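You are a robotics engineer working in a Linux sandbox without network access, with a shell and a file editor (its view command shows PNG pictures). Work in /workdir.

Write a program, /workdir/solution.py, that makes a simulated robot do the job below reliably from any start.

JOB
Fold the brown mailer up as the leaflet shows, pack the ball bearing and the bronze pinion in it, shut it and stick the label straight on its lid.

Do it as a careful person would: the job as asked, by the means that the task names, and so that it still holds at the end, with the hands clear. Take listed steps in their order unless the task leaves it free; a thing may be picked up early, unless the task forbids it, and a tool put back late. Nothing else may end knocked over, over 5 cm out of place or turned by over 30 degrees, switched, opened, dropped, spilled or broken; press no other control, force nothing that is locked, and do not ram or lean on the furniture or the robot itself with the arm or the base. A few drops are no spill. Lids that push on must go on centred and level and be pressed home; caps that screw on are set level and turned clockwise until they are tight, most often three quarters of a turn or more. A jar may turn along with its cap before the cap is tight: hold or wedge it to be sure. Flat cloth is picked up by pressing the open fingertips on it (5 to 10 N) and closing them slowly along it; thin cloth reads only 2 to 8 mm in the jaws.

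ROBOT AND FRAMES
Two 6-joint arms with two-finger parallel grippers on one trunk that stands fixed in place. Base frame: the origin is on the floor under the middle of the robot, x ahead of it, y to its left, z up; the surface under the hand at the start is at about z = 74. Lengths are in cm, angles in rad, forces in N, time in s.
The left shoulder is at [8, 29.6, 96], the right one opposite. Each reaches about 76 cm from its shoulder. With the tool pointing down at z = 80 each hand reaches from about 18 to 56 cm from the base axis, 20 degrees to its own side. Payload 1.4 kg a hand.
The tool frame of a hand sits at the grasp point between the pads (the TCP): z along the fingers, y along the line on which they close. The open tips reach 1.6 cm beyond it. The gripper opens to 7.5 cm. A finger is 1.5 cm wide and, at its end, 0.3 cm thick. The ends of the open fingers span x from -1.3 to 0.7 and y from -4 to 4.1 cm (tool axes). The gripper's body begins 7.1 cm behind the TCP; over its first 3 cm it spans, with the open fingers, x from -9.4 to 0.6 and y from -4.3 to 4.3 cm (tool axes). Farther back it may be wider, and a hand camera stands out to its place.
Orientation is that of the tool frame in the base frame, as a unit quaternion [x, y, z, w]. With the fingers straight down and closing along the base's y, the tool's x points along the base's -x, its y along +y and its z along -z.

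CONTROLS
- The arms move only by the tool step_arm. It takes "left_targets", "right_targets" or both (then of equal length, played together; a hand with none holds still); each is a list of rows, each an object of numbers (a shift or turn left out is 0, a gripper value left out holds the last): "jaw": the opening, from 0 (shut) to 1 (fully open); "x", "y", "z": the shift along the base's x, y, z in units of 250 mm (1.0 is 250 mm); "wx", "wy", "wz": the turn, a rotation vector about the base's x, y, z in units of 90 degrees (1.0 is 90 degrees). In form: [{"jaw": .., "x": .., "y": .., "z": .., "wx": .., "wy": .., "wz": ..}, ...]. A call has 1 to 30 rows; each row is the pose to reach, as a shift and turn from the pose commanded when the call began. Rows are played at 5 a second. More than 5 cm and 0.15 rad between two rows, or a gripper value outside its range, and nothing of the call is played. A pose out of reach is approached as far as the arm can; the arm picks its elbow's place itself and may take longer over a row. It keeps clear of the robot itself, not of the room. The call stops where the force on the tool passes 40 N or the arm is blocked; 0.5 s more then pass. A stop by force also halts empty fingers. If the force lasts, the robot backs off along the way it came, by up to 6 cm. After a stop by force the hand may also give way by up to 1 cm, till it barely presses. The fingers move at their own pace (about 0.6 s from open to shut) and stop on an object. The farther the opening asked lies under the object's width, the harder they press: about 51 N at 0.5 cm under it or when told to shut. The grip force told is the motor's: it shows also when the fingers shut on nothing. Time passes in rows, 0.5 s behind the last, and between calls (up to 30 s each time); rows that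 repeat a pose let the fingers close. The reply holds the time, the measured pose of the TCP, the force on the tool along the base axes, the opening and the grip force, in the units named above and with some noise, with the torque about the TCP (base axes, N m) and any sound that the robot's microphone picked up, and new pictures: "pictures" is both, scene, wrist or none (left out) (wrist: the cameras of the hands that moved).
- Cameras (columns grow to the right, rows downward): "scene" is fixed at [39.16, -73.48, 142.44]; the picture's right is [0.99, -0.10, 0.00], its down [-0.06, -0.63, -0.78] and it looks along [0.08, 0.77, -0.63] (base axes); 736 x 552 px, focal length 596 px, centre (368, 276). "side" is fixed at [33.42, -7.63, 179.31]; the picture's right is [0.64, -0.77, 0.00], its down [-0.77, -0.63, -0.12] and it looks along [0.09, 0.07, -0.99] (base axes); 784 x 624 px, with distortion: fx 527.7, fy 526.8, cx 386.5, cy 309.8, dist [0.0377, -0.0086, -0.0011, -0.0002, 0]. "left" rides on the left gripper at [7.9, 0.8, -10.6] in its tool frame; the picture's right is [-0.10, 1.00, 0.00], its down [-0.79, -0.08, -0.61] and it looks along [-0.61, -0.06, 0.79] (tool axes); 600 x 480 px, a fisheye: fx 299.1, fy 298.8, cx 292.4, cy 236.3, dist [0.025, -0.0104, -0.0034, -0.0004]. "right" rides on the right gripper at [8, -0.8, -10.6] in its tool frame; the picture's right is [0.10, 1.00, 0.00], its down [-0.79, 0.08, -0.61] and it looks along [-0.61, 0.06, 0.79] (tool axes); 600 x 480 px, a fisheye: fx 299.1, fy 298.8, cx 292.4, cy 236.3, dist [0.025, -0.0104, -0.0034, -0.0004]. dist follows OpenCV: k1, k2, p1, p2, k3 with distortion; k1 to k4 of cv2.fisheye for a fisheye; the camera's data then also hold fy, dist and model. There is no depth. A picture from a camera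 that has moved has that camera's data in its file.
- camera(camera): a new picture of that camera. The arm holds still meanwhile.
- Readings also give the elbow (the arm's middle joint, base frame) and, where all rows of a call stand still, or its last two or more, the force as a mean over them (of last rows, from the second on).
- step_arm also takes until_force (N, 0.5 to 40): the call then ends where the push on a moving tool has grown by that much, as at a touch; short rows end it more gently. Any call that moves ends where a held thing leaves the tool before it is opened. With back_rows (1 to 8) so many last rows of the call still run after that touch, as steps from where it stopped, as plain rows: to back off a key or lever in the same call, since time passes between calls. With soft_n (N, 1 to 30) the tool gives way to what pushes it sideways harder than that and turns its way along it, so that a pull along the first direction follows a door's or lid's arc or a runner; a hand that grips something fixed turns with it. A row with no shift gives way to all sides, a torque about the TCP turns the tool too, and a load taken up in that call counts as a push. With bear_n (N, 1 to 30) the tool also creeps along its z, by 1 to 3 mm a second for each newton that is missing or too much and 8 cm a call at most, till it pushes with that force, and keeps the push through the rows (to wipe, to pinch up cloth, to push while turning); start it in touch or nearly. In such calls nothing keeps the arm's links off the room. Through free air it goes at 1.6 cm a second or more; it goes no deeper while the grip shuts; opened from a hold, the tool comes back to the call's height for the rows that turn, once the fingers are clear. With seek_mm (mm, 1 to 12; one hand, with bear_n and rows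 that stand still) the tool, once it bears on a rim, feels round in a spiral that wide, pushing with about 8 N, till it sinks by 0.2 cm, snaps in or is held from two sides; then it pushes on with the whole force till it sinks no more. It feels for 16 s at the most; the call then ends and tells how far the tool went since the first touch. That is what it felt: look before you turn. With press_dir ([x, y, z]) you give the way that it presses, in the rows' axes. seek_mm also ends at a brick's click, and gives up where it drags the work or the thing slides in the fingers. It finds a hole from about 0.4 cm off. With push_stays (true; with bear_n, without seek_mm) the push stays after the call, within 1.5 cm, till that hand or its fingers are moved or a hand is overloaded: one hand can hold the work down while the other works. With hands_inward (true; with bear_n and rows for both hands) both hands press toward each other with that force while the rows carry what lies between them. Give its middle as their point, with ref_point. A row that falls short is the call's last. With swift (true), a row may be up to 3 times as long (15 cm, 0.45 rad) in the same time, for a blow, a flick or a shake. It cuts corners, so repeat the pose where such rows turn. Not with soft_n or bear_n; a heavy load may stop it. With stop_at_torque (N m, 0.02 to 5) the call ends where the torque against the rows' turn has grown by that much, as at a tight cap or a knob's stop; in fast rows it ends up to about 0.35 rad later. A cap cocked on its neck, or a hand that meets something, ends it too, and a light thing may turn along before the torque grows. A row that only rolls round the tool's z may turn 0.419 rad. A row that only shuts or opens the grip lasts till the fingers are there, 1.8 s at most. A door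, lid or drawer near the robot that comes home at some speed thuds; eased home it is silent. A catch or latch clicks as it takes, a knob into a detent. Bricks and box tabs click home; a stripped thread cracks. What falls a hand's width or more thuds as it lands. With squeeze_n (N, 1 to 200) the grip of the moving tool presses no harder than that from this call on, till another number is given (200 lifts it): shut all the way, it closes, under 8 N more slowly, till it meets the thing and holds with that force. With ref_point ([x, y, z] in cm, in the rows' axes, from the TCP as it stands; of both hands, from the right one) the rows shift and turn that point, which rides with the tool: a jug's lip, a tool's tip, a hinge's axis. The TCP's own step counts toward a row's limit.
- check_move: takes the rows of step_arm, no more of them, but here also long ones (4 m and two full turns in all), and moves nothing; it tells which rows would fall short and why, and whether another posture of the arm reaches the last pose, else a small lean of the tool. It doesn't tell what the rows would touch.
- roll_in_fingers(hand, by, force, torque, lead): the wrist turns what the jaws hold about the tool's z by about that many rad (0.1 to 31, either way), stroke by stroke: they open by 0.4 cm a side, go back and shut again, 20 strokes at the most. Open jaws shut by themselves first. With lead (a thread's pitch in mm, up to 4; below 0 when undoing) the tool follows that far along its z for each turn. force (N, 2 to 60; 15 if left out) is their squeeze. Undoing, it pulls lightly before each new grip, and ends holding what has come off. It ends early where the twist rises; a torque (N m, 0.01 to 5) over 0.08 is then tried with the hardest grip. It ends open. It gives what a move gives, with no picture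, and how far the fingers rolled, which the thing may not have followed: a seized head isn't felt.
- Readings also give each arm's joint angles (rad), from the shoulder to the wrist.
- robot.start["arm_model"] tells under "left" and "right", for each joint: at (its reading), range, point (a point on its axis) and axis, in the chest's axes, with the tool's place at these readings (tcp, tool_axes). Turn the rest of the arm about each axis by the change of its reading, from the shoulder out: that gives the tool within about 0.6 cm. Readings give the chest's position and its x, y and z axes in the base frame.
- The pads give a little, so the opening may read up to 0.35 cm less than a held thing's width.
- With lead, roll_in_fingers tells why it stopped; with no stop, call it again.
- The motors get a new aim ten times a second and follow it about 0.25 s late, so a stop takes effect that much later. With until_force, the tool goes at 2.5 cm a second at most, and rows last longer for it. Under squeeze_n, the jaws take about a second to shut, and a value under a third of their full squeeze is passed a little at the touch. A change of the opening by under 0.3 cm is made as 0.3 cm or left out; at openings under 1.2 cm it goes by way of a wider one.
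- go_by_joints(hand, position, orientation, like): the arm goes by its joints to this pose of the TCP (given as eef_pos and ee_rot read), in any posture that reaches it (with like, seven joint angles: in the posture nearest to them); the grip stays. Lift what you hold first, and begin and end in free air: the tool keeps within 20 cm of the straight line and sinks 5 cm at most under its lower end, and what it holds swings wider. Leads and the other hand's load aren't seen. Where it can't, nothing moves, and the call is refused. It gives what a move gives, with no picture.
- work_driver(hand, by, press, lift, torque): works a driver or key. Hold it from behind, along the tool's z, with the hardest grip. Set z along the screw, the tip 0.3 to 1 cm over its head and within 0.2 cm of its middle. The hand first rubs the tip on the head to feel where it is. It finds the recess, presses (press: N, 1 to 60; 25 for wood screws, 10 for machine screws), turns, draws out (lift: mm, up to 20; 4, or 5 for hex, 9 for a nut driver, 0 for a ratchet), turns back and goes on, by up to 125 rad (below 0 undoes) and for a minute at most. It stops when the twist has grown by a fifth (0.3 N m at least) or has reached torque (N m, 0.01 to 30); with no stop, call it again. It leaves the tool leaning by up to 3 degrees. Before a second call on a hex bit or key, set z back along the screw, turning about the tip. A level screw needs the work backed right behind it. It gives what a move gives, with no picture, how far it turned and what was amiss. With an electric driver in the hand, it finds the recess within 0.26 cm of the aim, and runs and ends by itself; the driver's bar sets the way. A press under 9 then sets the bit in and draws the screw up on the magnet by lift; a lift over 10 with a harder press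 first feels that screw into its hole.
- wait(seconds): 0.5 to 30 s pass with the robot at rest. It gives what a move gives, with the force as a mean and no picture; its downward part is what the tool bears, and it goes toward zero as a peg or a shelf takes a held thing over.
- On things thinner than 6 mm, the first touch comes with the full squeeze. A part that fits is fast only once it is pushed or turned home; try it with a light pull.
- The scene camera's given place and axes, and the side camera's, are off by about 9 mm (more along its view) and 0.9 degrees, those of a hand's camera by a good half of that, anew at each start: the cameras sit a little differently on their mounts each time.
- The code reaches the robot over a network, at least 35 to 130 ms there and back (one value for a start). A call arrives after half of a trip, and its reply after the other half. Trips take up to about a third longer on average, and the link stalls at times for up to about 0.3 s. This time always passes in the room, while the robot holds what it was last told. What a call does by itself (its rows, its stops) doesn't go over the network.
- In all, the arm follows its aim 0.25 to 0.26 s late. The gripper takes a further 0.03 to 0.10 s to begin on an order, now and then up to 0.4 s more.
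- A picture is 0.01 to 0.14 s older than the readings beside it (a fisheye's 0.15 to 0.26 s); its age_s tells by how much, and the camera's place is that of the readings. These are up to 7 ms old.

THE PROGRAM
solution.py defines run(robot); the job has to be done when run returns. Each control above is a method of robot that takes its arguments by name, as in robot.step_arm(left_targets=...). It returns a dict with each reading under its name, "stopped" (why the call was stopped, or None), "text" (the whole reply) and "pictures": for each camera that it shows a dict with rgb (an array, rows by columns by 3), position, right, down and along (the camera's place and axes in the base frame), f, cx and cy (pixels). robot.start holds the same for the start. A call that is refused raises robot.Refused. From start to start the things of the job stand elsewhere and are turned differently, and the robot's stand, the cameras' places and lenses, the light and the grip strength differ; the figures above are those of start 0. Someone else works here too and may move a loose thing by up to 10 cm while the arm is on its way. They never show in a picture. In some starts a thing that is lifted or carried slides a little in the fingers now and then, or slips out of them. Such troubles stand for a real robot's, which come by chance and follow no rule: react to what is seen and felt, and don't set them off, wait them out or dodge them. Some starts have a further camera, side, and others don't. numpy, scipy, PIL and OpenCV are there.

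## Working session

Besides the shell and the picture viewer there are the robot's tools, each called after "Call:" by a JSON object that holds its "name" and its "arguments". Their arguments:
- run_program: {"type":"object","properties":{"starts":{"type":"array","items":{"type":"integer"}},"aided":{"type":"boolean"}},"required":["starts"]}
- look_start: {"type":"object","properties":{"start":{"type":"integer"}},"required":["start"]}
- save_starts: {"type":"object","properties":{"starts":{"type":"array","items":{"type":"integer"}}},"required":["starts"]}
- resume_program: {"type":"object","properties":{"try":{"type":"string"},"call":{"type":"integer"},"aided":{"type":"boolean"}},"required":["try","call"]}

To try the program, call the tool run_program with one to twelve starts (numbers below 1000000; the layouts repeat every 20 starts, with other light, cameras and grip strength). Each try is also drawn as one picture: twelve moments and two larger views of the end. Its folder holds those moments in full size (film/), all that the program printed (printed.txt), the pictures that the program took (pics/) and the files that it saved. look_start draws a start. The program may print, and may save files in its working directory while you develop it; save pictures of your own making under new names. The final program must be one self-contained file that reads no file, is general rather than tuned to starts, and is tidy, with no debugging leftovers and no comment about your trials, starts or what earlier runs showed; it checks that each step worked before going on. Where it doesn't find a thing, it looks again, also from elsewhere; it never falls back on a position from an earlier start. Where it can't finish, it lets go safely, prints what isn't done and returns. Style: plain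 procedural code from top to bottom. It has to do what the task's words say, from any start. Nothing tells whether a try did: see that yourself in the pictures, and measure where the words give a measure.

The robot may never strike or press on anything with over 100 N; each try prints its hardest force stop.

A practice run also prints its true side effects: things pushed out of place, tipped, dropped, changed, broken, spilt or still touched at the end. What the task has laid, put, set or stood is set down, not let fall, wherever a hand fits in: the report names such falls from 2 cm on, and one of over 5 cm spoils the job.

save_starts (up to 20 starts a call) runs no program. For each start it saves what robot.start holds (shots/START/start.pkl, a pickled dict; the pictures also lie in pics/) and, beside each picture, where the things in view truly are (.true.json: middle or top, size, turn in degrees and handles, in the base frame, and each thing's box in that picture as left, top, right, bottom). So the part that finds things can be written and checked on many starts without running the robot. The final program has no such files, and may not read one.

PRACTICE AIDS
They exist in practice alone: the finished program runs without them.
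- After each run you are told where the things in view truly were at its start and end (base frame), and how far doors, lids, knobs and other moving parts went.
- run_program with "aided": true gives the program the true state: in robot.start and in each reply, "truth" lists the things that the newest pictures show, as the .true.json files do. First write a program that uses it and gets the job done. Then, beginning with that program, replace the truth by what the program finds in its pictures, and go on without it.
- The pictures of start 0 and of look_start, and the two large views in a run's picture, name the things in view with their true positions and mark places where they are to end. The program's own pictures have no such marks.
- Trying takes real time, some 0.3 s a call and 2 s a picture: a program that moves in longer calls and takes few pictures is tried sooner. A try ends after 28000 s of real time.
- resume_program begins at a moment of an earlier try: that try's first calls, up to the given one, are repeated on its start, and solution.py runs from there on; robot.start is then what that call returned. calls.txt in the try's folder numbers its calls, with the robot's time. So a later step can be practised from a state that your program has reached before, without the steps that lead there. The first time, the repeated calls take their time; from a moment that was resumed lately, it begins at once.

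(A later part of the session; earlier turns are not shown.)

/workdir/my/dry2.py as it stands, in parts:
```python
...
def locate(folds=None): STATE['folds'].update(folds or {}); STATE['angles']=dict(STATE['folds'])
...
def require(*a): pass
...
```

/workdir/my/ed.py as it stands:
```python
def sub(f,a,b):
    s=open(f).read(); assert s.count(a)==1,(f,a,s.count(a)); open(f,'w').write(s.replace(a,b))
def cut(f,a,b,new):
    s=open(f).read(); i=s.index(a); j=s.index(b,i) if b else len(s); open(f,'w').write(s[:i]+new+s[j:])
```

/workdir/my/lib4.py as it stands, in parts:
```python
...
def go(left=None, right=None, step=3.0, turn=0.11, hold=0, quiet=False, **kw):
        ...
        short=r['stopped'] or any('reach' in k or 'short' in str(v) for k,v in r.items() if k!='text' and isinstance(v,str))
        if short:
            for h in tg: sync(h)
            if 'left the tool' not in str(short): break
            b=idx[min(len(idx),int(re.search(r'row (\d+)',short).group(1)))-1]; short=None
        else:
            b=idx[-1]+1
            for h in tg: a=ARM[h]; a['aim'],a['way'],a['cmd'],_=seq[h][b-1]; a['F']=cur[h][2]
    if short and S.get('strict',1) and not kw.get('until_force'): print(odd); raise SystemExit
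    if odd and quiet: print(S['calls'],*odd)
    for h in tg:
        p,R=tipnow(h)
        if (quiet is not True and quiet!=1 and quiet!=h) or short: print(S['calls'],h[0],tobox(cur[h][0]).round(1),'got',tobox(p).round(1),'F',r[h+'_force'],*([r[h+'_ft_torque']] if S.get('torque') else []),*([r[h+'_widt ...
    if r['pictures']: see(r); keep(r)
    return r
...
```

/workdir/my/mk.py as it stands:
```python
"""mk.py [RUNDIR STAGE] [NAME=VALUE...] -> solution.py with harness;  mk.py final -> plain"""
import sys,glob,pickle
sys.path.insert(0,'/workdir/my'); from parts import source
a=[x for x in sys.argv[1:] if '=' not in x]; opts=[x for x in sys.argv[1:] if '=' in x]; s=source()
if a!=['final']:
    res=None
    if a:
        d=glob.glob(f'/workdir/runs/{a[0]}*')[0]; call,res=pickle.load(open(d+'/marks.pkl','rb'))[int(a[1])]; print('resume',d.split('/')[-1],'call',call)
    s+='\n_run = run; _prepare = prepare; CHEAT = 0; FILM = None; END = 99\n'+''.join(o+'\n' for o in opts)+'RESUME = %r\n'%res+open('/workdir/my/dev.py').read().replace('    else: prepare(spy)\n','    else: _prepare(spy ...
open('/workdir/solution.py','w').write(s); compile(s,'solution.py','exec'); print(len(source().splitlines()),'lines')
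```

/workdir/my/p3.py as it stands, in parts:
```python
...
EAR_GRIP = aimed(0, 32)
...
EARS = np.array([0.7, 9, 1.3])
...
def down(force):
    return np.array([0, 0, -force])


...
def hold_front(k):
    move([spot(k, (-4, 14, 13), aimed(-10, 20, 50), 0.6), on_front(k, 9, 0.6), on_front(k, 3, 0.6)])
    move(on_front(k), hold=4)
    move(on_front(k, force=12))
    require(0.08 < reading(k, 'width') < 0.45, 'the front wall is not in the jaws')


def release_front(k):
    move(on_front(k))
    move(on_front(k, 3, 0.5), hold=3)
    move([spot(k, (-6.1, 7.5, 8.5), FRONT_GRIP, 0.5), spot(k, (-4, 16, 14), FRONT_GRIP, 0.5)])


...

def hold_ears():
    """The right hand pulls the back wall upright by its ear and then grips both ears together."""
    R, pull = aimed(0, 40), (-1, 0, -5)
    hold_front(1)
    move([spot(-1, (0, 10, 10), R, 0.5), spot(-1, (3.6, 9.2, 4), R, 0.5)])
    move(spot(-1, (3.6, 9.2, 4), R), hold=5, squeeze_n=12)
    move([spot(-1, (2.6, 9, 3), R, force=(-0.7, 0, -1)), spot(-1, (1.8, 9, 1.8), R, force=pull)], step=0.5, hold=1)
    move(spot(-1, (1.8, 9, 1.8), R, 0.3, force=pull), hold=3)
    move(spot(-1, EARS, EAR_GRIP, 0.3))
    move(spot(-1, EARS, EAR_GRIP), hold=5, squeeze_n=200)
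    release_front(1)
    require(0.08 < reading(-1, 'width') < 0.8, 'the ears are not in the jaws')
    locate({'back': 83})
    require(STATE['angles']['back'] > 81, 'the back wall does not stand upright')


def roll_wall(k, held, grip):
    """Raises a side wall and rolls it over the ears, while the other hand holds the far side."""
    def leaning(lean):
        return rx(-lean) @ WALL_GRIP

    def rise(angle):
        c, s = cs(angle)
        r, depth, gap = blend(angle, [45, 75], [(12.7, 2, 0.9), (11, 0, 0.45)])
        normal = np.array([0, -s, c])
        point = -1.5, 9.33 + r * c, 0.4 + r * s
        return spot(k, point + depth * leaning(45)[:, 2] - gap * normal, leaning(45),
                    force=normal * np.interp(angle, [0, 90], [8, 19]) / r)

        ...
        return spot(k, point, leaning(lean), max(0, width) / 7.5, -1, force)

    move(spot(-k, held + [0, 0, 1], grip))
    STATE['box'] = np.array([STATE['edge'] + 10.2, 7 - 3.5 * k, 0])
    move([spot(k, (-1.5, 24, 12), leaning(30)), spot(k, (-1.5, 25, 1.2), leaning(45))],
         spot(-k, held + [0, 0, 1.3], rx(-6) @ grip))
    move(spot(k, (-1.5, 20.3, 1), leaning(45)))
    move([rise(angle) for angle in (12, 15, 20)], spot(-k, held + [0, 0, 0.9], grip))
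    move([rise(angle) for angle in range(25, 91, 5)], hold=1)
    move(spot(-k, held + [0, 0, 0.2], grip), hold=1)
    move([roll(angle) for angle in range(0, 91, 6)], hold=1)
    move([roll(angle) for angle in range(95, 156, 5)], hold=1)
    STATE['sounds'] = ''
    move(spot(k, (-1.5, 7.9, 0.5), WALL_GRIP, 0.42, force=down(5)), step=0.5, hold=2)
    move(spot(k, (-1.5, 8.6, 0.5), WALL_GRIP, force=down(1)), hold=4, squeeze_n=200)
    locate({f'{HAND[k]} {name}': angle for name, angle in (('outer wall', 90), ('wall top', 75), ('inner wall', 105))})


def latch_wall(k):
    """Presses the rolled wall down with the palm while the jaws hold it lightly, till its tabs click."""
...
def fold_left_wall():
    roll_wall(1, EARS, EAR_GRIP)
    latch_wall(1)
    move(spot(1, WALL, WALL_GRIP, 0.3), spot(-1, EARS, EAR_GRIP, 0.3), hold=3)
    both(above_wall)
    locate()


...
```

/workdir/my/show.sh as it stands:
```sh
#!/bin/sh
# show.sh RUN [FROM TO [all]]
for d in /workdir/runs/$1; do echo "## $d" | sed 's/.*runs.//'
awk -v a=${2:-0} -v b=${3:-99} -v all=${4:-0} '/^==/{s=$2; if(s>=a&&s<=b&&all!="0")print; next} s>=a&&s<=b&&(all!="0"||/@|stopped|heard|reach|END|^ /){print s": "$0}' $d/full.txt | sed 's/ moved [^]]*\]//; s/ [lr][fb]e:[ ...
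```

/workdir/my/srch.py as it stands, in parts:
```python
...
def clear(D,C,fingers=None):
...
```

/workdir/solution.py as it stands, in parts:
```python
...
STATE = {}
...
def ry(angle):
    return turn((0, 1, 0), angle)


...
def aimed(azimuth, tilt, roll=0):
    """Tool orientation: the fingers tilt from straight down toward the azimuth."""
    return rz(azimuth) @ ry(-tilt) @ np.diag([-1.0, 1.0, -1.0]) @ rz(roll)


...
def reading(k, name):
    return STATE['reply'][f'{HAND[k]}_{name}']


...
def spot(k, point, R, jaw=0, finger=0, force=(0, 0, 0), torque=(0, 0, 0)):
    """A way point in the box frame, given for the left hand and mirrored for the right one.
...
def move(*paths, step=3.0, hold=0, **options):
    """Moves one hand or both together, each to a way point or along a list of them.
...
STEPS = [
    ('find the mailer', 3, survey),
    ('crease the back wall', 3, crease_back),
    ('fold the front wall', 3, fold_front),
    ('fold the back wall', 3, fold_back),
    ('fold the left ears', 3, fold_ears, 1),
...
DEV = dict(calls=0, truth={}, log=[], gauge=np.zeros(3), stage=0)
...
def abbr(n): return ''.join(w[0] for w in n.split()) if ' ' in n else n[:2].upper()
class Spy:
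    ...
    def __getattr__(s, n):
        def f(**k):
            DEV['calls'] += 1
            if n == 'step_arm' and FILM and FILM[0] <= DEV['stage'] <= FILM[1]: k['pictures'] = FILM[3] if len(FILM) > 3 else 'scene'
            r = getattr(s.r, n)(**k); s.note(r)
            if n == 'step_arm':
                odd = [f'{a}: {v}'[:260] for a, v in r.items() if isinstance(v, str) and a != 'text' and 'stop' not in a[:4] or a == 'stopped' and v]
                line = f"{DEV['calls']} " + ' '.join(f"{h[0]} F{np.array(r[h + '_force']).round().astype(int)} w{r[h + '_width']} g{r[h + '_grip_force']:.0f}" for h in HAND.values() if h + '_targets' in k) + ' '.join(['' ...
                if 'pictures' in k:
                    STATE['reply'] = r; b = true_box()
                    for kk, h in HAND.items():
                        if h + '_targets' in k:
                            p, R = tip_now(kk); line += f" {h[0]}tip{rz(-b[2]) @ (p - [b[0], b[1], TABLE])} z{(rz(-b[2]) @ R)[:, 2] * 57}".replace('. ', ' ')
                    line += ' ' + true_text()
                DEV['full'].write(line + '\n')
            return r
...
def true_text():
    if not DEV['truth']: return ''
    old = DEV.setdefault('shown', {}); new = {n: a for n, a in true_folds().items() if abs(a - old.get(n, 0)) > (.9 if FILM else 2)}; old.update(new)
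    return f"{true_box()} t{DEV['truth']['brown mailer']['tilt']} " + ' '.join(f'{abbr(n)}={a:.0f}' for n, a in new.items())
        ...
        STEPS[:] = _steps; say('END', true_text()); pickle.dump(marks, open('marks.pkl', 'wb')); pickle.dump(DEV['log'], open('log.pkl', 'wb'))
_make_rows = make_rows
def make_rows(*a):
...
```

```bash
cd /workdir/my; sh show.sh '065_start7' 6 6 all | cut -c1-200 | head -120; ls ../runs/065_start7/pics | head -5; ls ../runs/065_start7/pics | wc -l
```

```text
065_start7
== 6 hold the ears @ 189
6: 190 l F[1 1 1] w4.03 g0 ltip[-3.8 15.3 13.9] z[ 7.3 -29.2 -48.4] [36.1 3.9 2.9] t0 rfe=88 FR=87 lfe=86 rbe=86 lbe=86 BA=70
6: 191 l F[4 0 1] w4.03 g0 ltip[-3.7 15 13.7] z[ 12.8 -21.7 -51.1] [36.1 3.9 2.9] t0 
6: 192 l F[-1 2 0] w4.31 g0 ltip[-3.8 14.4 13.2] z[ 16.4 -12.7 -53.1] [36.1 3.9 2.9] t0 
6: 193 l F[-3 2 -1] w4.62 g0 ltip[-4 14.1 12.8] z[ 18.8 -3.4 -53.7] [36.1 3.9 2.9] t0 
6: 194 l F[ 2 -2 0] w4.62 g0 ltip[-4.5 11.5 12.1] z[ 16.7 -13.1 -52.9] [36.1 3.9 2.9] t0 
6: 195 l F[0 0 1] w4.62 g0 ltip[-4.8 9.1 11.1] z[ 13.4 -21 -51.3] [36.1 3.9 2.9] t0 
6: 196 l F[ 0 -1 2] w4.62 g0 ltip[-5.5 6.7 9.8] z[ 7.8 -28.5 -48.8] [36.1 3.9 2.9] t0 
6: 197 l F[0 0 1] w4.62 g0 ltip[-6 4.2 2.9] z[ 2 -34.9 -45 ] [36.1 3.9 2.9] t0 
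6: 198 l F[-1 1 3] w0.22 g51 ltip[-6 4.2 2.8] z[ 1.9 -34.9 -45 ] [36.1 3.9 2.9] t0 
6: 199 l F[-1 0 3] w0.22 g51 ltip[-6 4.2 2.8] z[ 1.9 -34.9 -45 ] [36.1 3.9 2.9] t0 
6: 200 l F[-1 -1 12] w0.22 g51 ltip[-6.3 4.3 2.6] z[ 1.5 -34.5 -45.3] [36.1 3.9 2.9] t0 
6: 201 r F[3 0 0] w4.42 g0 rtip[ -4.2 -15.2 13.5] z[ 10.2 33.8 -44.7] [36.1 3.9 2.9] t0 
6: 202 r F[3 1 0] w4.42 g0 rtip[ -3.5 -14.6 13 ] z[ 17.3 31.5 -44.3] [36.1 3.9 2.9] t0 
6: 203 r F[0 0 1] w4.12 g0 rtip[ -2.9 -13.7 12.5] z[ 23.4 27.8 -43.9] [36.1 3.9 2.9] t0 
6: 204 r F[ 0 -1 0] w4.12 g0 rtip[ -2.4 -13.1 11.4] z[ 27.9 22.3 -44.4] [36.1 3.9 2.9] t0 
6: 205 r F[-1 -1 -1] w4.12 g0 rtip[ -1.6 -12.1 11.3] z[ 32.4 16.7 -43.9] [36.1 3.9 2.9] t0 
6: 206 r F[-1 -3 0] w3.81 g0 rtip[ -1.1 -11.4 10.6] z[ 34.9 10.3 -43.9] [36.1 3.9 2.9] t0 
6: 207 r F[ 0 -3 0] w3.81 g0 rtip[ -0.5 -10.6 10.2] z[ 36.5 3.3 -43.7] [36.1 3.9 2.9] t0 
6: 208 r F[-2 -1 2] w3.81 g0 rtip[ 3.6 -9.7 3.8] z[ 36.5 -0.7 -43.8] [36.1 3.9 2.9] t0 
6: 209 r F[-2 -1 0] w0.25 g24 rtip[ 3.5 -9.1 3.8] z[ 36.6 0.3 -43.7] [36.1 3.9 2.9] t0 rbe=88
6: 210 r F[-1 -1 1] w0.25 g23 rtip[ 3.5 -9 3.8] z[ 36.6 0.3 -43.7] [36.1 3.8 2.9] t0 
6: 211 r F[1 1 2] w0.25 g23 rtip[ 3.2 -8.7 3.7] z[ 37.9 0.1 -42.6] [36.1 3.8 2.9] t0 rbe=90 BA=72
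6: 212 r F[0 0 6] w0.25 g23 rtip[ 3.3 -8.9 3.6] z[ 38.7 -0.5 -41.8] [36.1 3.8 2.9] t0 BA=73
6: 213 r F[-1 -1 12] w0.25 g23 rtip[ 3.1 -8.7 3.4] z[ 39.6 -1 -41 ] [36.1 3.8 2.9] t0 rbe=91 BA=75
6: 214 r F[-1 -1 7] w2.24 g0 rtip[ 0.3 -10.1 0.4] z[ 34.7 -1.9 -45.2] [36.1 3.8 2.9] t0 rfe=85 rbe=86
6: 215 r F[-3 -2 0] w2.24 g0 rtip[ 0.6 -9.3 1.2] z[ 29.9 -0.6 -48.5] [36.1 3.8 2.9] t0 
6: 216 r F[-2 0 2] w0.22 g51 rtip[ 0.5 -9.1 1.2] z[ 30 -0.5 -48.5] [36.1 3.8 2.9] t0 rfe=88 rbe=88
6: 217 r F[-1 -1 2] w0.22 g51 rtip[ 0.5 -9.1 1.2] z[ 30 -0.5 -48.5] [36.1 3.8 2.9] t0 
6: 218 l F[-1 0 4] w0.22 g51 ltip[-6 4.3 2.8] z[ 1.8 -35 -45 ] [36.1 3.8 2.9] t0 
6: 219 l F[-1 0 2] w3.7 g0 ltip[-6 4.3 2.8] z[ 1.9 -35 -45 ] [36.1 3.8 2.9] t0 
6: 220 l F[-2 0 -2] w3.7 g0 ltip[-6.2 6.7 6.6] z[ 1.9 -34.9 -45 ] [36.1 3.8 2.9] t0 
6: 221 l F[-1 -1 -2] w3.7 g0 ltip[-5.7 9.6 9.9] z[ 2.5 -35.1 -44.9] [36.1 3.8 1.9] t0 
6: 222 l F[ 0 -1 -2] w3.7 g0 ltip[-4.3 16 14 ] z[ 2.4 -35 -44.9] [36.1 3.8 1.9] t0 
6: @226 box [36.1 3.8 1.9] n456 ERR [ 0. -0.1 -0.1] [36.1 3.8 1.9] t0 | BA:76/75
6: FAILED RuntimeError('the back wall does not stand upright')
6: 227 l F[ 1 0 -1] w4.82 g0 ltip[-4.3 16.1 14.1] z[ 2.6 -35 -44.9] [36.1 3.8 1.9] t0 
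6: 228 l F[ 1 -2 0] w4.82 g0 ltip[-4.6 18.2 18 ] z[ 2.4 -34.9 -45 ] [36.1 3.8 1.9] t0 
6: 229 l F[ 0 -1 -2] w4.82 g0 ltip[-4.6 19.2 19.9] z[ 2.5 -35.1 -44.8] [36.1 3.8 1.9] t0 
6: 230 l F[1 0 0] w5.1 g0 ltip[-3.7 20.4 20 ] z[ 7 -31.5 -47 ] [36.1 3.8 1.9] t0 
6: 231 l F[-1 -1 -2] w5.68 g0 ltip[-3.1 21.5 20.1] z[ 10.8 -27.6 -48.7] [36.2 3.8 1.9] t0 
6: 232 l F[-2 0 -1] w5.99 g0 ltip[-2.4 22.7 19.8] z[ 12.9 -22.6 -50.7] [36.2 3.8 1.9] t0 
6: 233 l F[-2 1 -1] w6.69 g0 ltip[-1.7 23.9 19.8] z[ 14.2 -17.2 -52.5] [36.2 3.8 1.9] t0 
6: 234 l F[-1 1 -1] w7.5 g0 ltip[-0.5 26.3 19.9] z[ 13.2 -5.3 -55.2] [36.2 3.8 1.9] t0 
6: 235 r F[-1 0 1] w1.32 g0 rtip[ 0.6 -9.1 1.1] z[ 29.8 0.1 -48.6] [36.2 3.8 1.9] t0 rbe=86
6: 236 r F[ 3 2 -1] w1.32 g0 rtip[-1.6 -9 5.3] z[ 29.8 -0 -48.6] [36.2 3.8 1.9] t0 
6: 237 r F[-1 0 -2] w1.32 g0 rtip[-1.9 -9.1 10.4] z[ 30.1 0.3 -48.4] [36.2 3.8 1.9] t0 
6: 238 r F[2 4 0] w2.13 g0 rtip[ -2 -11.8 13.9] z[ 28 0.8 -49.7] [36.2 3.8 1.9] t0 
6: 239 r F[2 1 0] w3.7 g0 rtip[ -2.2 -16.7 15.8] z[ 24.4 2.5 -51.5] [36.2 3.8 1.9] t0 
6: 240 r F[ 0 0 -2] w5.18 g0 rtip[ -2 -22 17.4] z[ 20.7 3.8 -53 ] [36.2 3.8 1.9] t0 
6: 241 r F[-4 0 -1] w7.5 g0 rtip[ -2.3 -29.8 19.8] z[ 13.8 4.7 -55.1] [36.2 3.8 1.9] t0 
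6: @245 box [36.2 3.7 1.6] n674 ERR [-0. -0.1 -0.3] [36.2 3.8 1.9] t0 | BA:76/75
== 6 hold the ears @ 245
6: 246 l F[3 0 2] w6.69 g0 ltip[-1.4 22.7 18.1] z[ 15.5 -4.8 -54.6] [36.2 3.8 1.9] t0 
6: 247 l F[ 3 -1 1] w5.8 g0 ltip[-2.5 19.2 16 ] z[ 17 -4 -54.3] [36.2 3.8 1.9] t0 
6: 248 l F[ 1 -1 2] w4.9 g0 ltip[-3.5 15.8 13.7] z[ 18 -3.3 -54 ] [36.2 3.8 1.9] t0 
6: 249 l F[ 1 -2 1] w4.51 g0 ltip[-4.4 12.7 12.5] z[ 17.8 -8.2 -53.5] [36.2 3.8 1.9] t0 
6: 250 l F[ 0 -2 0] w4.51 g0 ltip[-4.7 10.2 11.8] z[ 15.5 -17 -52.2] [36.2 3.8 1.9] t0 
6: 251 l F[ 0 -1 1] w4.51 g0 ltip[-5.4 8 10.3] z[ 10.5 -24.7 -50.3] [36.2 3.8 1.9] t0 
6: 252 l F[0 1 2] w4.51 g0 ltip[-6 5.3 9.5] z[ 5.3 -31.7 -47.1] [36.2 3.8 1.9] t0 
6: 253 l F[ 0 -1 1] w4.51 g0 ltip[-6.2 4.1 3 ] z[ 2.4 -34.9 -45 ] [36.2 3.8 1.9] t0 
6: 254 l F[ 0 -1 0] w0.22 g52 ltip[-6 4.3 2.8] z[ 1.7 -34.9 -45 ] [36. 3.8 2.9] t0 
6: 255 l F[0 0 1] w0.22 g50 ltip[-6 4.3 2.8] z[ 1.7 -34.9 -45 ] [36. 3.8 2.9] t0 
6: 256 l F[ 0 -1 12] w0.22 g51 ltip[-6.2 4.4 2.5] z[ 1.1 -34.5 -45.3] [35.9 3.8 2.9] t0 
6: 257 r F[3 0 1] w6.55 g0 rtip[ -1.8 -24.5 17.7] z[ 20.4 3.9 -53.1] [35.9 3.8 2.9] t0 
6: 258 r F[ 0 -1 2] w5.6 g0 rtip[ -1.1 -19.9 15 ] z[ 25.7 2.7 -50.8] [35.9 3.8 2.9] t0 
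6: 259 r F[-1 -1 1] w4.7 g0 rtip[ -0.6 -14.7 12.5] z[ 31.3 1.1 -47.6] [35.9 3.8 2.9] t0 
6: 260 r F[-2 -4 1] w3.75 g0 rtip[ -0.1 -10 9.9] z[ 36.3 -1 -43.9] [35.9 3.8 2.9] t0 
6: 261 r F[-2 -1 1] w3.75 g0 rtip[ 3.6 -9.5 3.9] z[ 36.4 -1.3 -43.8] [35.9 3.8 2.9] t0 
6: 262 r F[-1 1 1] w0.25 g27 rtip[ 3.9 -8.9 4 ] z[ 36.7 0.3 -43.6] [35.9 3.8 1.9] t0 rbe=89
6: 263 r F[0 1 2] w0.25 g28 rtip[ 3.9 -8.9 4 ] z[ 36.7 0.3 -43.6] [35.9 3.8 1.9] t0 
6: 264 r F[-1 0 5] w0.22 g28 rtip[ 3.6 -8.6 3.8] z[ 38 0.1 -42.5] [35.9 3.8 1.9] t0 rbe=90 BA=77
6: 265 r F[-1 -1 8] w0.22 g28 rtip[ 3.6 -8.7 3.7] z[ 38.8 -0.3 -41.7] [35.9 3.8 1.9] t0 BA=78
6: 266 r F[ 0 -1 12] w0.25 g27 rtip[ 3.4 -8.6 3.6] z[ 39.4 -0.3 -41.2] [35.9 3.8 1.9] t0 rbe=91 BA=79
6: 267 r F[ 0 -2 4] w2.21 g0 rtip[ 0.7 -10.3 0.4] z[ 35 -2.2 -45 ] [35.9 3.8 1.9] t0 rfe=85 rbe=84
6: 268 r F[-2 -1 0] w2.24 g0 rtip[ 1.1 -9.3 1.2] z[ 30.3 -0.4 -48.3] [35.9 3.8 1.9] t0 
6: 269 r F[-1 0 0] w0.22 g51 rtip[ 0.9 -9.1 1.3] z[ 30 -0.4 -48.4] [35.9 3.8 1.9] t0 rfe=88 rbe=88
6: 270 r F[-2 -1 -1] w0.22 g51 rtip[ 0.9 -9.1 1.3] z[ 30 -0.3 -48.5] [35.9 3.8 1.9] t0 
6: 271 l F[-2 0 4] w0.22 g51 ltip[-6 4.2 2.8] z[ 2.2 -34.9 -45 ] [35.9 3.8 1.9] t0 
6: 272 l F[-1 0 1] w3.7 g0 ltip[-6.1 4.2 2.7] z[ 2 -35 -44.9] [36. 3.8 1.9] t0 
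6: 273 l F[ 0 -1 -2] w3.7 g0 ltip[-6 6.6 6.5] z[ 2 -34.8 -45.1] [36. 3.8 1.9] t0 
6: 274 l F[ 0 0 -1] w3.7 g0 ltip[-5.4 9.6 9.8] z[ 2.6 -35.1 -44.8] [36. 3.8 1.9] t0 
6: 275 l F[ 0 -1 -1] w3.7 g0 ltip[-3.8 16 14 ] z[ 2.3 -34.9 -45 ] [36. 3.8 1.9] t0 
6: @279 box [36. 3.7 1.3] n502 ERR [ 0. -0.1 -0.6] [36. 3.8 1.9] t0 | BA:80/80
6: FAILED RuntimeError('the back wall does not stand upright')
6: 280 l F[ 0 0 -2] w4.82 g0 ltip[-4 16.1 14 ] z[ 2 -34.9 -45 ] [36. 3.8 1.9] t0 
6: 281 l F[ 0 -1 -1] w4.82 g0 ltip[-4.1 18.1 18.2] z[ 2.1 -34.8 -45.1] [36.1 3.8 1.9] t0 
6: 282 l F[ 0 0 -1] w4.82 g0 ltip[-4.2 19.2 20.2] z[ 2.2 -35 -44.9] [36.1 3.8 1.9] t0 
6: 283 l F[0 0 0] w5.1 g0 ltip[-3.1 20.4 20.4] z[ 7.7 -31.5 -46.9] [36.1 3.8 1.9] t0 
6: 284 l F[-2 0 -2] w5.71 g0 ltip[-2.8 21.6 20.2] z[ 10.4 -27.4 -48.9] [36.1 3.8 1.9] t0 
6: 285 l F[-2 1 -2] w6.02 g0 ltip[-2.2 22.7 20 ] z[ 12.8 -22.2 -50.9] [36.1 3.8 1.9] t0 
6: 286 l F[-2 0 -1] w6.58 g0 ltip[-1.5 23.8 19.8] z[ 14 -17.3 -52.5] [36.1 3.8 1.9] t0 
6: 287 l F[-3 0 -2] w7.28 g0 ltip[-0.3 26.2 19.8] z[ 13.2 -5.7 -55.2] [36.1 3.8 1.9] t0 
6: 288 r F[-2 -2 1] w1.32 g0 rtip[ 0.7 -9.1 1.3] z[ 29.6 -0.5 -48.7] [36.1 3.8 1.9] t0 rbe=86
6: 289 r F[ 2 1 -2] w1.32 g0 rtip[-1.4 -8.8 5.4] z[ 29.8 -0.1 -48.6] [36.1 3.8 1.9] t0 
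6: 290 r F[ 1 1 -1] w1.32 g0 rtip[-1.9 -8.9 10.3] z[ 29.7 -0.3 -48.6] [36.1 3.8 1.9] t0 
6: 291 r F[1 3 0] w2.1 g0 rtip[ -2 -12.1 13.8] z[ 27.7 0.4 -49.8] [36.1 3.8 1.9] t0 
6: 292 r F[2 2 1] w3.7 g0 rtip[ -2.1 -16.9 15.6] z[ 24.5 2.2 -51.4] [36.1 3.8 1.9] t0 
6: 293 r F[ 0 1 -2] w5.18 g0 rtip[ -2.2 -22.1 17.4] z[ 20.2 3.3 -53.2] [36.1 3.8 1.9] t0 
6: 294 r F[-2 0 -1] w7.5 g0 rtip[ -2.4 -29.8 19.9] z[ 13.6 4.7 -55.1] [36.1 3.8 1.9] t0 
6: @298 box [36.1 3.7 1.1] n709 ERR [-0. -0.1 -0.8] [36.1 3.8 1.9] t0 | BA:80/80
== 6 hold the ears @ 298
6: 299 l F[1 0 1] w6.69 g0 ltip[-1.2 22.7 18.1] z[ 15.3 -4.7 -54.7] [36.1 3.8 1.9] t0 
6: 300 l F[2 0 0] w5.8 g0 ltip[-2.4 19.2 16.1] z[ 16.9 -4.2 -54.3] [36.1 3.8 1.9] t0 
6: 301 l F[-2 1 0] w4.9 g0 ltip[-3.5 15.7 13.8] z[ 17.9 -3.6 -54 ] [36.1 3.8 1.9] t0 
6: 302 l F[ 3 -1 0] w4.51 g0 ltip[-4.3 12.7 12.5] z[ 17.8 -8.2 -53.5] [36.1 3.8 1.9] t0 
6: 303 l F[ 1 -1 1] w4.51 g0 ltip[-4.6 10.2 11.7] z[ 15.2 -17.3 -52.1] [36.1 3.8 1.9] t0 
6: 304 l F[0 1 2] w4.51 g0 ltip[-5.2 8.1 10.3] z[ 10.3 -24.8 -50.3] [36.1 3.8 1.9] t0 
6: 305 l F[ 0 -2 2] w4.51 g0 ltip[-5.9 5.4 9.4] z[ 5.1 -32 -46.9] [36.1 3.8 1.9] t0 
6: 306 l F[0 0 2] w4.51 g0 ltip[-6.3 4.1 2.7] z[ 1.9 -34.8 -45.1] [36.1 3.8 1.9] t0 
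6: 307 l F[0 1 2] w0.22 g51 ltip[-6 4.2 2.7] z[ 1.9 -35 -45 ] [35.8 3.8 1.9] t0 
6: 308 l F[1 1 1] w0.22 g51 ltip[-6 4.2 2.7] z[ 1.9 -35 -45 ] [35.8 3.8 1.9] t0 
6: 309 l F[-2 -2 14] w0.22 g51 ltip[-6.2 4.3 2.5] z[ 1.5 -34.7 -45.2] [35.8 3.8 1.9] t0 
6: 310 r F[1 1 0] w6.55 g0 rtip[ -1.6 -24.7 17.7] z[ 20.1 4.3 -53.1] [35.8 3.8 1.9] t0 
6: 311 r F[0 0 2] w5.66 g0 rtip[ -1.1 -20 15 ] z[ 25.9 2.9 -50.7] [35.8 3.8 1.9] t0 
6: 312 r F[ 2 -1 0] w4.65 g0 rtip[ -0.7 -15.1 12.6] z[ 31.4 1.3 -47.5] [35.8 3.8 1.9] t0 
6: 313 r F[-2 -3 0] w3.78 g0 rtip[ -0.1 -10.2 10 ] z[ 36.6 -0.4 -43.7] [35.8 3.8 1.9] t0 
6: 314 r F[-3 -1 1] w3.78 g0 rtip[ 3.9 -9.6 4 ] z[ 36.4 -0.6 -43.9] [35.8 3.8 1.9] t0 
6: 315 r F[-2 0 0] w0.28 g12 rtip[ 4.1 -9.1 4 ] z[ 36.7 0.2 -43.6] [35.8 3.8 1.9] t0 rbe=89
222_right.json
222_right.png
223_left.json
223_left.png
223_scene.json
534
```

```bash
cd /workdir/my && sh show.sh '064_start11' 6 7 all | cut -c1-140 | tail -62 | head -42; ls ../runs/064_start11/pics | tail -30 | tr '\n' ' '; cat mont.py; ls ../runs/064_start11/film
```

```text
6: 208 l F[ 1 -1 0] w3.71 g0
6: 209 l F[ 0 -1 -1] w3.71 g0
6: @213 box [37.8 4.1 -1.1] n533 ERR [-0.1 0. -0.3] [37.9 4.1 -0.8] t0 BA=74 | BA:75/74
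6: FAILED RuntimeError('the back wall does not stand upright')
6: 214 l F[0 1 0] w4.81 g0
6: 215 l F[-2 1 -1] w7.31 g0
6: 216 r F[-2 -1 0] w1.3 g0
6: 217 r F[-4 1 -1] w7.46 g0
6: @221 box [37.9 4.1 -1.3] n755 ERR [-0.1 -0.1 -0.5] [38. 4.2 -0.8] t0 | BA:75/74
== 6 hold the ears @ 221
6: 222 l F[-1 0 1] w4.52 g0
6: 223 l F[-1 0 1] w0.22 g60
6: 224 l F[ 0 0 13] w0.22 g59
6: 225 r F[-2 -1 0] w3.7 g0
6: 226 r F[0 0 1] w0.28 g16
6: 227 r F[-2 -1 10] w0.28 g15
6: 228 r F[0 0 3] w2.28 g0 stopped: stopped in row 1 (right hand): the force on the tool passed its limit at 40 N (the readings are from aft
6: 229 r F[-1 -1 4] w2.27 g0
6: 230 r F[-1 0 0] w2.28 g0
6: 231 r F[-2 0 1] w0.22 g60
6: 232 l F[-4 2 -2] w0.22 g60
6: 233 l F[0 1 0] w3.72 g0
6: 234 l F[-3 -2 -1] w3.71 g0
6: @238 box [38.4 4. -3.8] n502 ERR [-0.1 0. 0.1] [38.5 4. -3.8] t0 BA=85 | BA:86/85
== 7 fold the left wall @ 238
7: 239 r F[ 0 0 -4] w0.22 g61
7: 240 l F[ 1 -1 2] w0.0 g43 r F[ 2 2 -1] w0.22 g60
7: 241 l F[ 1 1 -3] w0.0 g43
7: 242 l F[ 2 1 -2] w0.0 g43 r F[-1 -2 1] w0.22 g60
7: 243 l F[-1 0 -1] w0.0 g43
7: 244 r F[-2 -3 2] w0.22 g60
7: 245 l F[-1 1 1] w6.06 g0
7: 246 l F[-1 2 1] w2.98 g0
7: 247 l F[-1 2 1] w2.98 g0 left hand out of reach, approached as far as the arm can: row 1 (row 1: the arm would meet the other arm; short 
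7: 248 l F[-1 0 4] w3.28 g0
7: 249 l F[ 1 -2 -1] w0.0 g46
7: @253 box [38.7 3.4 -0.4] n434 ERR [-0.1 0. 0.4] [38.8 3.4 -0.8] t1 lfe=33 | low:98/1 lwt:75/-0 liw:105/-0
7: 254 l F[ 1 -2 -1] w1.4 g0
7: 255 l F[-1 1 5] w1.4 g0
7: 256 l F[1 2 4] w0.0 g5
7: 257 l F[ 0 2 11] w0.0 g5
7: 258 l F[-1 3 20] w0.0 g5
249_side.json 249_side.png 250_left.json 250_left.png 251_right.json 251_right.png 266_scene.json 266_scene.png 267_side.json 267_side.png 268_left.json 268_left.png 269_right.json 269_right.png 282_scene.json 282_scene.png 283_side.json 283_side.png 284_left.json 284_left.png 285_right.json 285_right.png 309_scene.json 309_scene.png 310_side.json 310_side.png 311_left.json 311_left.png 312_right.json 312_right.png #!/usr/bin/env python3
"""mont.py RUN CAM [sel] [cols] [scale] [crop x0,y0,x1,y1] [gamma] -> my/a.png ; RUN = number or 'last'; CAM regex; sel python slice or list"""
import sys,glob,os,re,cv2,numpy as np
out='/workdir/my/a.png'
if os.path.exists(out): os.remove(out)
a=sys.argv[1:]+[None]*7
runs=sorted(glob.glob('/workdir/runs/*'),key=lambda p:int(os.path.basename(p).split('_')[0]))
run=glob.glob("/workdir/runs/"+a[0]+"*")[0] if "_" in a[0] else runs[int(a[0].replace('last','-1'))] if a[0][0] in 'l-' else [r for r in runs if int(os.path.basename(r).split('_')[0])==int(a[0])][0]
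if a[1]=='film': fs=sorted(glob.glob(run+'/film/*.png'))
elif a[1].startswith('own'): fs=sorted(f for f in glob.glob(run+'/**/*.jpg',recursive=True) if re.search(a[1][3:],os.path.basename(f)))
else: fs=sorted(f for f in glob.glob(run+'/pics/*.png') if re.search(a[1],os.path.basename(f)))
print(run,len(fs))
if a[2] and a[2]!='-':
    fs=eval('fs[%s]'%a[2]) if ':' in a[2] else [fs[int(k)] for k in a[2].split(',')]
cols=int(a[3] or 3); sc=float(a[4] or 1); g=float(a[6] or 1)
ims=[]
for f in fs:
    im=cv2.imread(f)
    if re.search('pics/.*(left|right)',f): im=im[::-1,::-1].copy()
    if a[5] and a[5]!='-':
        x0,y0,x1,y1=map(int,a[5].split(',')); im=im[y0:y1,x0:x1]
    im=cv2.resize(im,None,fx=sc,fy=sc,interpolation=cv2.INTER_CUBIC if sc>1 else cv2.INTER_AREA)
    im=(255*(im/255.)**g).astype(np.uint8)
    cv2.putText(im,os.path.basename(f)[:-4],(4,16),0,.5,(0,255,255),1); ims.append(im)
H=max(i.shape[0] for i in ims); W=max(i.shape[1] for i in ims)
M=np.zeros((H*((len(ims)+cols-1)//cols),W*cols,3),np.uint8)
for k,im in enumerate(ims): M[k//cols*H:k//cols*H+im.shape[0],k%cols*W:k%cols*W+im.shape[1]]=im
cv2.imwrite(out,M); print(M.shape)
00_0s.png
01_19s.png
02_60s.png
03_86s.png
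04_111s.png
05_159s.png
06_196s.png
07_249s.png
08_290s.png
09_349s.png
10_422s.png
11_461s.png
```

View /workdir/runs/064_start11/film.png

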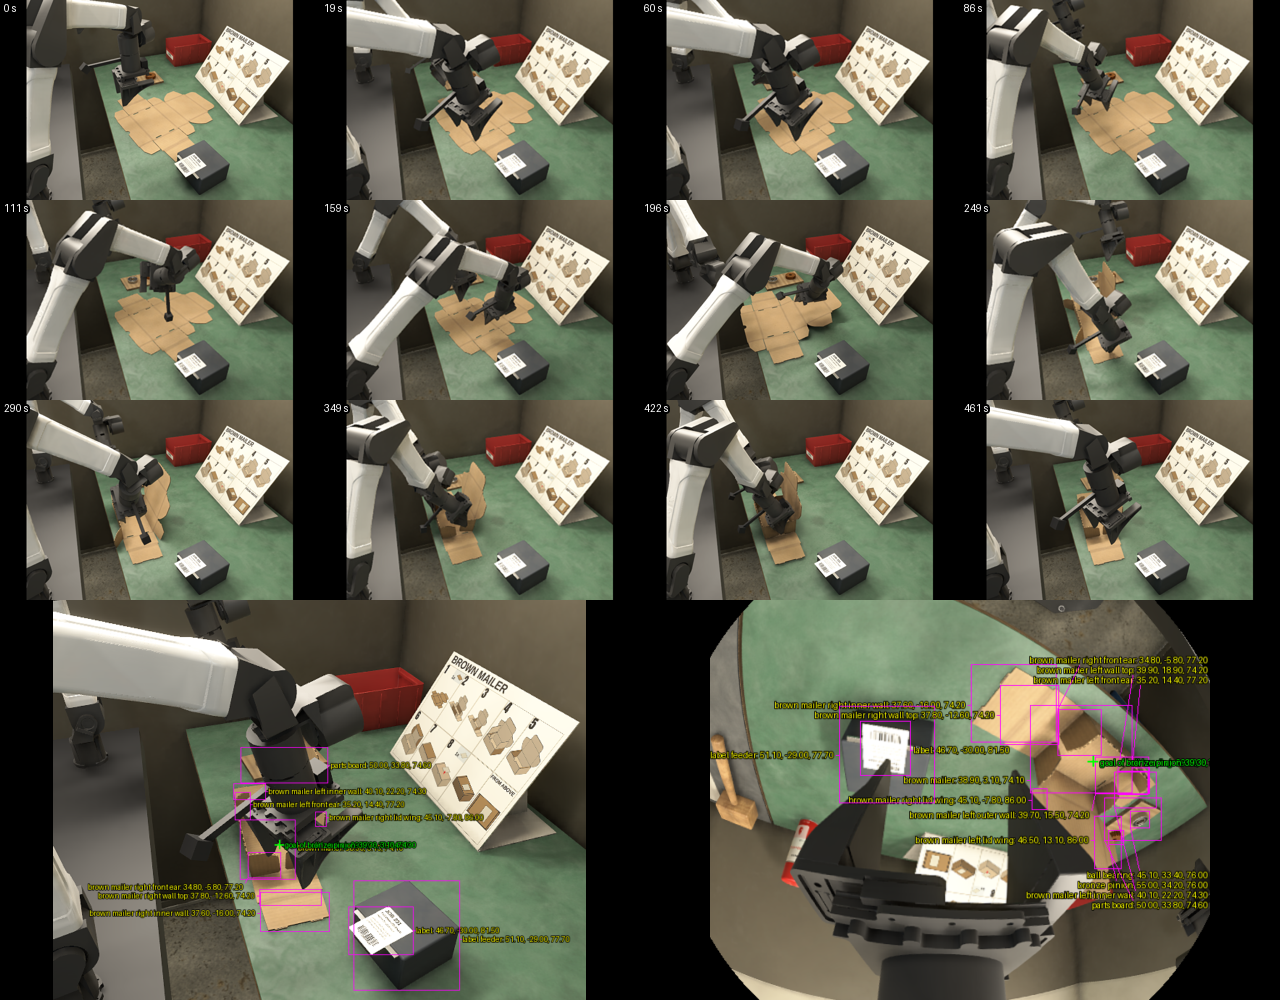

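```bash
cd /workdir/my && python3 - <<'E'
from ed import *
cut('p3.py','def hold_ears():','def roll_wall','''def hold_ears():
    """The right hand turns the back wall upright by its ear and then grips both ears together."""
    def on_ear(angle, jaw=0, effort=0, above=0):
        point = ry(90 - angle) @ [-3, 0, 3.3 + above] + [5.9, 9.1, 0.15]
        return spot(-1, point, aimed(0, angle - 42), jaw, 0, down(2 * effort), (0, -28 * effort, 0))

    angle = min(STATE['angles']['back'], 86)
    hold_front(1)
    move([spot(-1, (-1, 11, 11), aimed(0, 30), 0.5), on_ear(angle, 0.5, above=4), on_ear(angle, 0.5)])
    move(on_ear(angle), hold=4, squeeze_n=200)
    move([on_ear(angle + 2, 0, 1), on_ear(94, 0, 1)], step=0.3, hold=2)
    move(on_ear(87))
    move(on_ear(87, 0.3), hold=2)
    move(spot(-1, EARS, EAR_GRIP, 0.3))
    move(spot(-1, EARS, EAR_GRIP), hold=5)
    release_front(1)
    require(0.08 < reading(-1, 'width') < 0.8, 'the ears are not in the jaws')
    locate({'back': 83})
    require(STATE['angles']['back'] > 81, 'the back wall does not stand upright')


''')
E
cat dry2.py | head -60; python3 dry2.py 7 "usecal(7)"; python3 mk.py 064_start11 7 'FILM=(7,7,3,"both")' END=8; sed -i 's/^_make_rows = make_rows/_make_rows = make_rows/' dev_extra.py; python3 - <<'E'
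s=open('/workdir/solution.py').read()
s=s.replace("    move([rise(angle) for angle in range(25, 91, 5)], hold=1)\n","    raise SystemExit\n") if 0 else s.replace("    move([rise(angle) for angle in range(25, 91, 5)], hold=1)\n","    STEPS.clear(); return\n").replace("    latch_wall(1)\n","    return\n")
s=s.replace("line += ' ' + true_text()","line += ' ' + true_text() + ' Z ' + ' '.join(f\"{abbr(n[13:])}{t['centre'][2]-74:.1f}\" for n, t in DEV['truth'].items() if 'inner' in n or 'outer' in n)")
open('/workdir/solution.py','w').write(s)
E
```

```text
"""dry run of the assembled program; usage: dry2.py START [python statements]"""
import sys,pickle,json,glob,numpy as np
from scipy.spatial.transform import Rotation as Rot
sys.path.insert(0,'/workdir/my'); import kin,geo,srch
from parts import source
exec(source())
np.set_printoptions(precision=1,suppress=True,linewidth=200)
SH={'front':'F','back':'B','lid':'LID','tuck':'tuck'}
for s in('left','right'):
    for n,c in(('front ear','fe'),('back ear','be'),('outer wall','o'),('wall top','t'),('inner wall','i'),('wing','w')): SH[f'{s} {n}']=s[0]+c
CUR=['']; WORST={}
def warn(key,val,*more):
    k=(CUR[0],key)
    if k not in WORST or val<WORST[k][0]: WORST[k]=(round(float(val),1),*more)
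class Fake:
    class Refused(Exception): pass
    def __init__(s,n):
        s.start=pickle.load(open(f'/workdir/shots/{n}/start.pkl','rb')); s.A=kin.load(s.start)
        s.T={t['name']:t for f in glob.glob(f'/workdir/shots/{n}/pics/*.true.json') for t in json.load(open(f))['things']}
        s.q={h:np.array(s.start[h+'_joint angles'])[kin.J] for h in s.A}; s.t=0; s.jaw={h:1 for h in s.A}
        f=s.T['label']; s.feeder=(f['centre']+rz(f['yaw']+90)@[4.45,0,-3.8],rz(f['yaw']+90))
    def reply(s):
        r=dict(s.start); r['pictures']={}; r['heard']='click, click'
        for h in s.A: r[h+'_joint angles']=list(np.insert(s.q[h],2,0))
        return r
    def step_arm(s,**k):
        s.t+=1; hs=[h for h in s.A if h+'_targets' in k]; P0={h:kin.fk(s.A[h],s.q[h]) for h in hs}; last={h:np.zeros(6) for h in hs}
        for i in range(len(k[hs[0]+'_targets'])):
            for h in hs:
                row=k[h+'_targets'][i]; s.jaw[h]=row.get('jaw',s.jaw[h])
                x=np.array([row[a] for a in('x','y','z','wx','wy','wz')])*np.r_[[25]*3,[np.pi/2]*3]
                if np.linalg.norm(x[:3]-last[h][:3])>5 or (Rot.from_rotvec(x[3:])*Rot.from_rotvec(last[h][3:]).inv()).magnitude()>.15: warn('row too long',0,s.t)
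                last[h]=x; s.q[h],e=kin.ik(s.A[h],P0[h][0]+x[:3],Rot.from_rotvec(x[3:]).as_matrix()@P0[h][1],s.q[h])
                if e>.3: warn(h+' range',-e,s.t,np.degrees(s.q[h]).round())
            if i%3 and i<len(k[hs[0]+'_targets'])-1: continue
            D={h:geo.parts(h,s.q[h],s.jaw[h],s.A[h]) for h in s.A}
            for h in hs:
                x=geo.platform(D[h])
                if x[0]<2.2: warn(h+' platform',x[0],s.t,x[1])
                for n,v in D[h].items():
                    if n not in('fm','fp') and v[v[:,0]>28,2].min(initial=99)<74.7: warn(h+' table',v[:,2].min()-74,s.t,n)
                    d=np.linalg.norm(np.maximum(abs((v-s.feeder[0])@s.feeder[1])-[6,6,3.75],0),axis=1).min()
                    if d<1.5: warn(h+' feeder',d,s.t,n,'row',i,kin.fk(s.A[h],s.q[h])[0],s.feeder[0])
            x=geo.between(D['left'],D['right'])
            if x[0]<1.5: warn('arms',x[0],s.t,*x[1:])
        return s.reply()
_inv=inverse
def inverse(model,tip,R,q):
    q,e=_inv(model,tip,R,q)
    if e>.1: warn('IK '+('l' if model is ARM[1]['real'] else 'r'),-e,robot.t+1,np.degrees(q).round())
    return q,e
def locate(folds=None): STATE['folds'].update(folds or {}); STATE['angles']=dict(STATE['folds'])
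def look(c): return None
def search(*a): return None
def table_edge(v): return 28
def require(*a): pass
def calibrate(*a):
    m=robot.T['brown mailer']; STATE['box']=np.array([*m['centre'][:2],m['yaw']+90.]); return True
robot=Fake(int(sys.argv[1])); SKIP=()
exec(open('/workdir/my/dry_extra.py').read())
1 crease the back wall right table -6.1 58 plate
2 fold the front wall right table -3.5 64 plate
3 fold the back wall right platform 2.1 72 cam
9 fold the right wall right table 0.4 161 plate
16 peel the label right feeder 0.5 226 fm row 0 [ 47.5 -25.   83. ] [ 53.9 -28.9  77.7]
17 stick the label on arms 1.5 229 fm fm
calls 248
resume 064_start11 call 238
1322 lines
```

Call:
{"name": "resume_program", "arguments": {"try": "064_start11", "call": 238, "aided": true}}

```text
start 11: the program ran to its end; ended at 409 s after 9 calls; force stops 1, the hardest at 40 N; side effects: rp box right front ear is still touched; rp box right back ear is still touched; picture: runs/066_start11/film.png
truly, at the start (base frame, cm): brown mailer middle [45.1, 0.6, 74.1], turned -75.0 degrees; ball bearing middle [45.1, 33.4, 76.0], turned -85.0 degrees; brown mailer inside top [45.5, 0.7, 74.3], turned -75.0 degrees; bronze pinion middle [55.0, 34.2, 76.0], turned -85.0 degrees; label middle [46.7, -30.0, 81.5], turned -78.0 degrees; brown mailer front wall middle [36.5, -1.7, 74.1], turned to 0.0 degrees (shut 90.0, open 0.0); brown mailer right front ear middle [39.6, -12.9, 74.1], turned to -0.0 degrees (shut 90.0, open 0.0); brown mailer right outer wall middle [48.4, -11.4, 74.1], turned to -0.0 degrees (shut 90.0, open 0.0); brown mailer left front ear middle [33.6, 9.5, 74.1], turned to -0.0 degrees (shut 90.0, open 0.0); brown mailer right wall top middle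 [49.2, -14.6, 74.1], turned to 0.0 degrees (shut 90.0, open 0.0); brown mailer right inner wall middle [50.1, -17.9, 74.1], turned to 0.0 degrees (shut 90.0, open 0.0); brown mailer left outer wall middle [41.9, 12.6, 74.1], turned to -0.0 degrees (shut 90.0, open 0.0); brown mailer back wall middle [53.8, 2.9, 74.1], turned to -0.0 degrees (shut 90.0, open 0.0); brown mailer right back ear middle [56.7, -8.3, 74.1], turned to 0.0 degrees (shut 90.0, open 0.0); brown mailer left wall top middle [41.0, 15.8, 74.1], turned to 0.0 degrees (shut 90.0, open 0.0); label feeder middle [51.1, -29.0, 77.7], turned -78.0 degrees
truly, at the end (base frame, cm): brown mailer middle [38.1, 3.2, 75.1], turned -90.0 degrees; ball bearing middle [45.1, 33.4, 76.0], turned -85.0 degrees; brown mailer inside top [38.5, 3.2, 75.3], turned -90.0 degrees; bronze pinion middle [55.0, 34.2, 76.0], turned -85.0 degrees; label middle [46.7, -30.0, 81.5], turned -78.0 degrees; brown mailer right front ear middle [34.6, -5.8, 78.3], turned to 89.6 degrees (shut 90.0, open 0.0); brown mailer right back ear middle [41.6, -5.8, 78.3], turned to 89.8 degrees (shut 90.0, open 0.0); brown mailer right outer wall middle [38.0, -9.2, 75.2], turned to 0.1 degrees (shut 90.0, open 0.0); brown mailer left inner wall middle [38.2, 22.3, 74.9], turned to -0.1 degrees (shut 90.0, open 0.0); brown mailer left wall top middle [38.2, 19.0, 74.9], turned to -0.1 degrees (shut 90.0, open 0.0); brown mailer right wall top middle [38.0, -12.6, 75.3], turned to -0.2 degrees (shut 90.0, open 0.0); brown mailer left outer wall middle [38.2, 15.6, 75.0], turned to -0.7 degrees (shut 90.0, open 0.0); brown mailer left back ear middle [41.7, 12.4, 78.2], turned to 85.1 degrees (shut 90.0, open 0.0); brown mailer right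 inner wall middle [37.9, -15.9, 75.3], turned to 0.3 degrees (shut 90.0, open 0.0); brown mailer front wall middle [32.0, 3.2, 78.2], turned to 86.7 degrees (shut 90.0, open 0.0); brown mailer left lid wing middle [45.1, 13.7, 86.9], turned to 0.0 degrees (shut 90.0, open 0.0)
truly, parts that move: brown mailer front wall turns from 90 (shut) to 0 (open) degrees: 0 at the start, 0 to 161.6 on the way, 86.7 at the end; brown mailer right front ear turns from 90 (shut) to 0 (open) degrees: -0 at the start, -78.9 to 164.1 on the way, 89.6 at the end; brown mailer right outer wall turns from 90 (shut) to 0 (open) degrees: -0 at the start, -0.2 to 2.2 on the way, 0.1 at the end; brown mailer left front ear turns from 90 (shut) to 0 (open) degrees: -0 at the start, -78.9 to 163.7 on the way, 86.8 at the end; brown mailer right wall top turns from 90 (shut) to 0 (open) degrees: 0 at the start, -0.3 to 0 on the way, -0.2 at the end; brown mailer right inner wall turns from 90 (shut) to 0 (open) degrees: 0 at the start, 0 to 0.3 on the way, 0.3 at the end; brown mailer left outer wall turns from 90 (shut) to 0 (open) degrees: -0 at the start, -0.7 to 2.1 on the way, -0.7 at the end; brown mailer back wall turns from 90 (shut) to 0 (open) degrees: -0 at the start, -0 to 149.7 on the way, 85 at the end
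```

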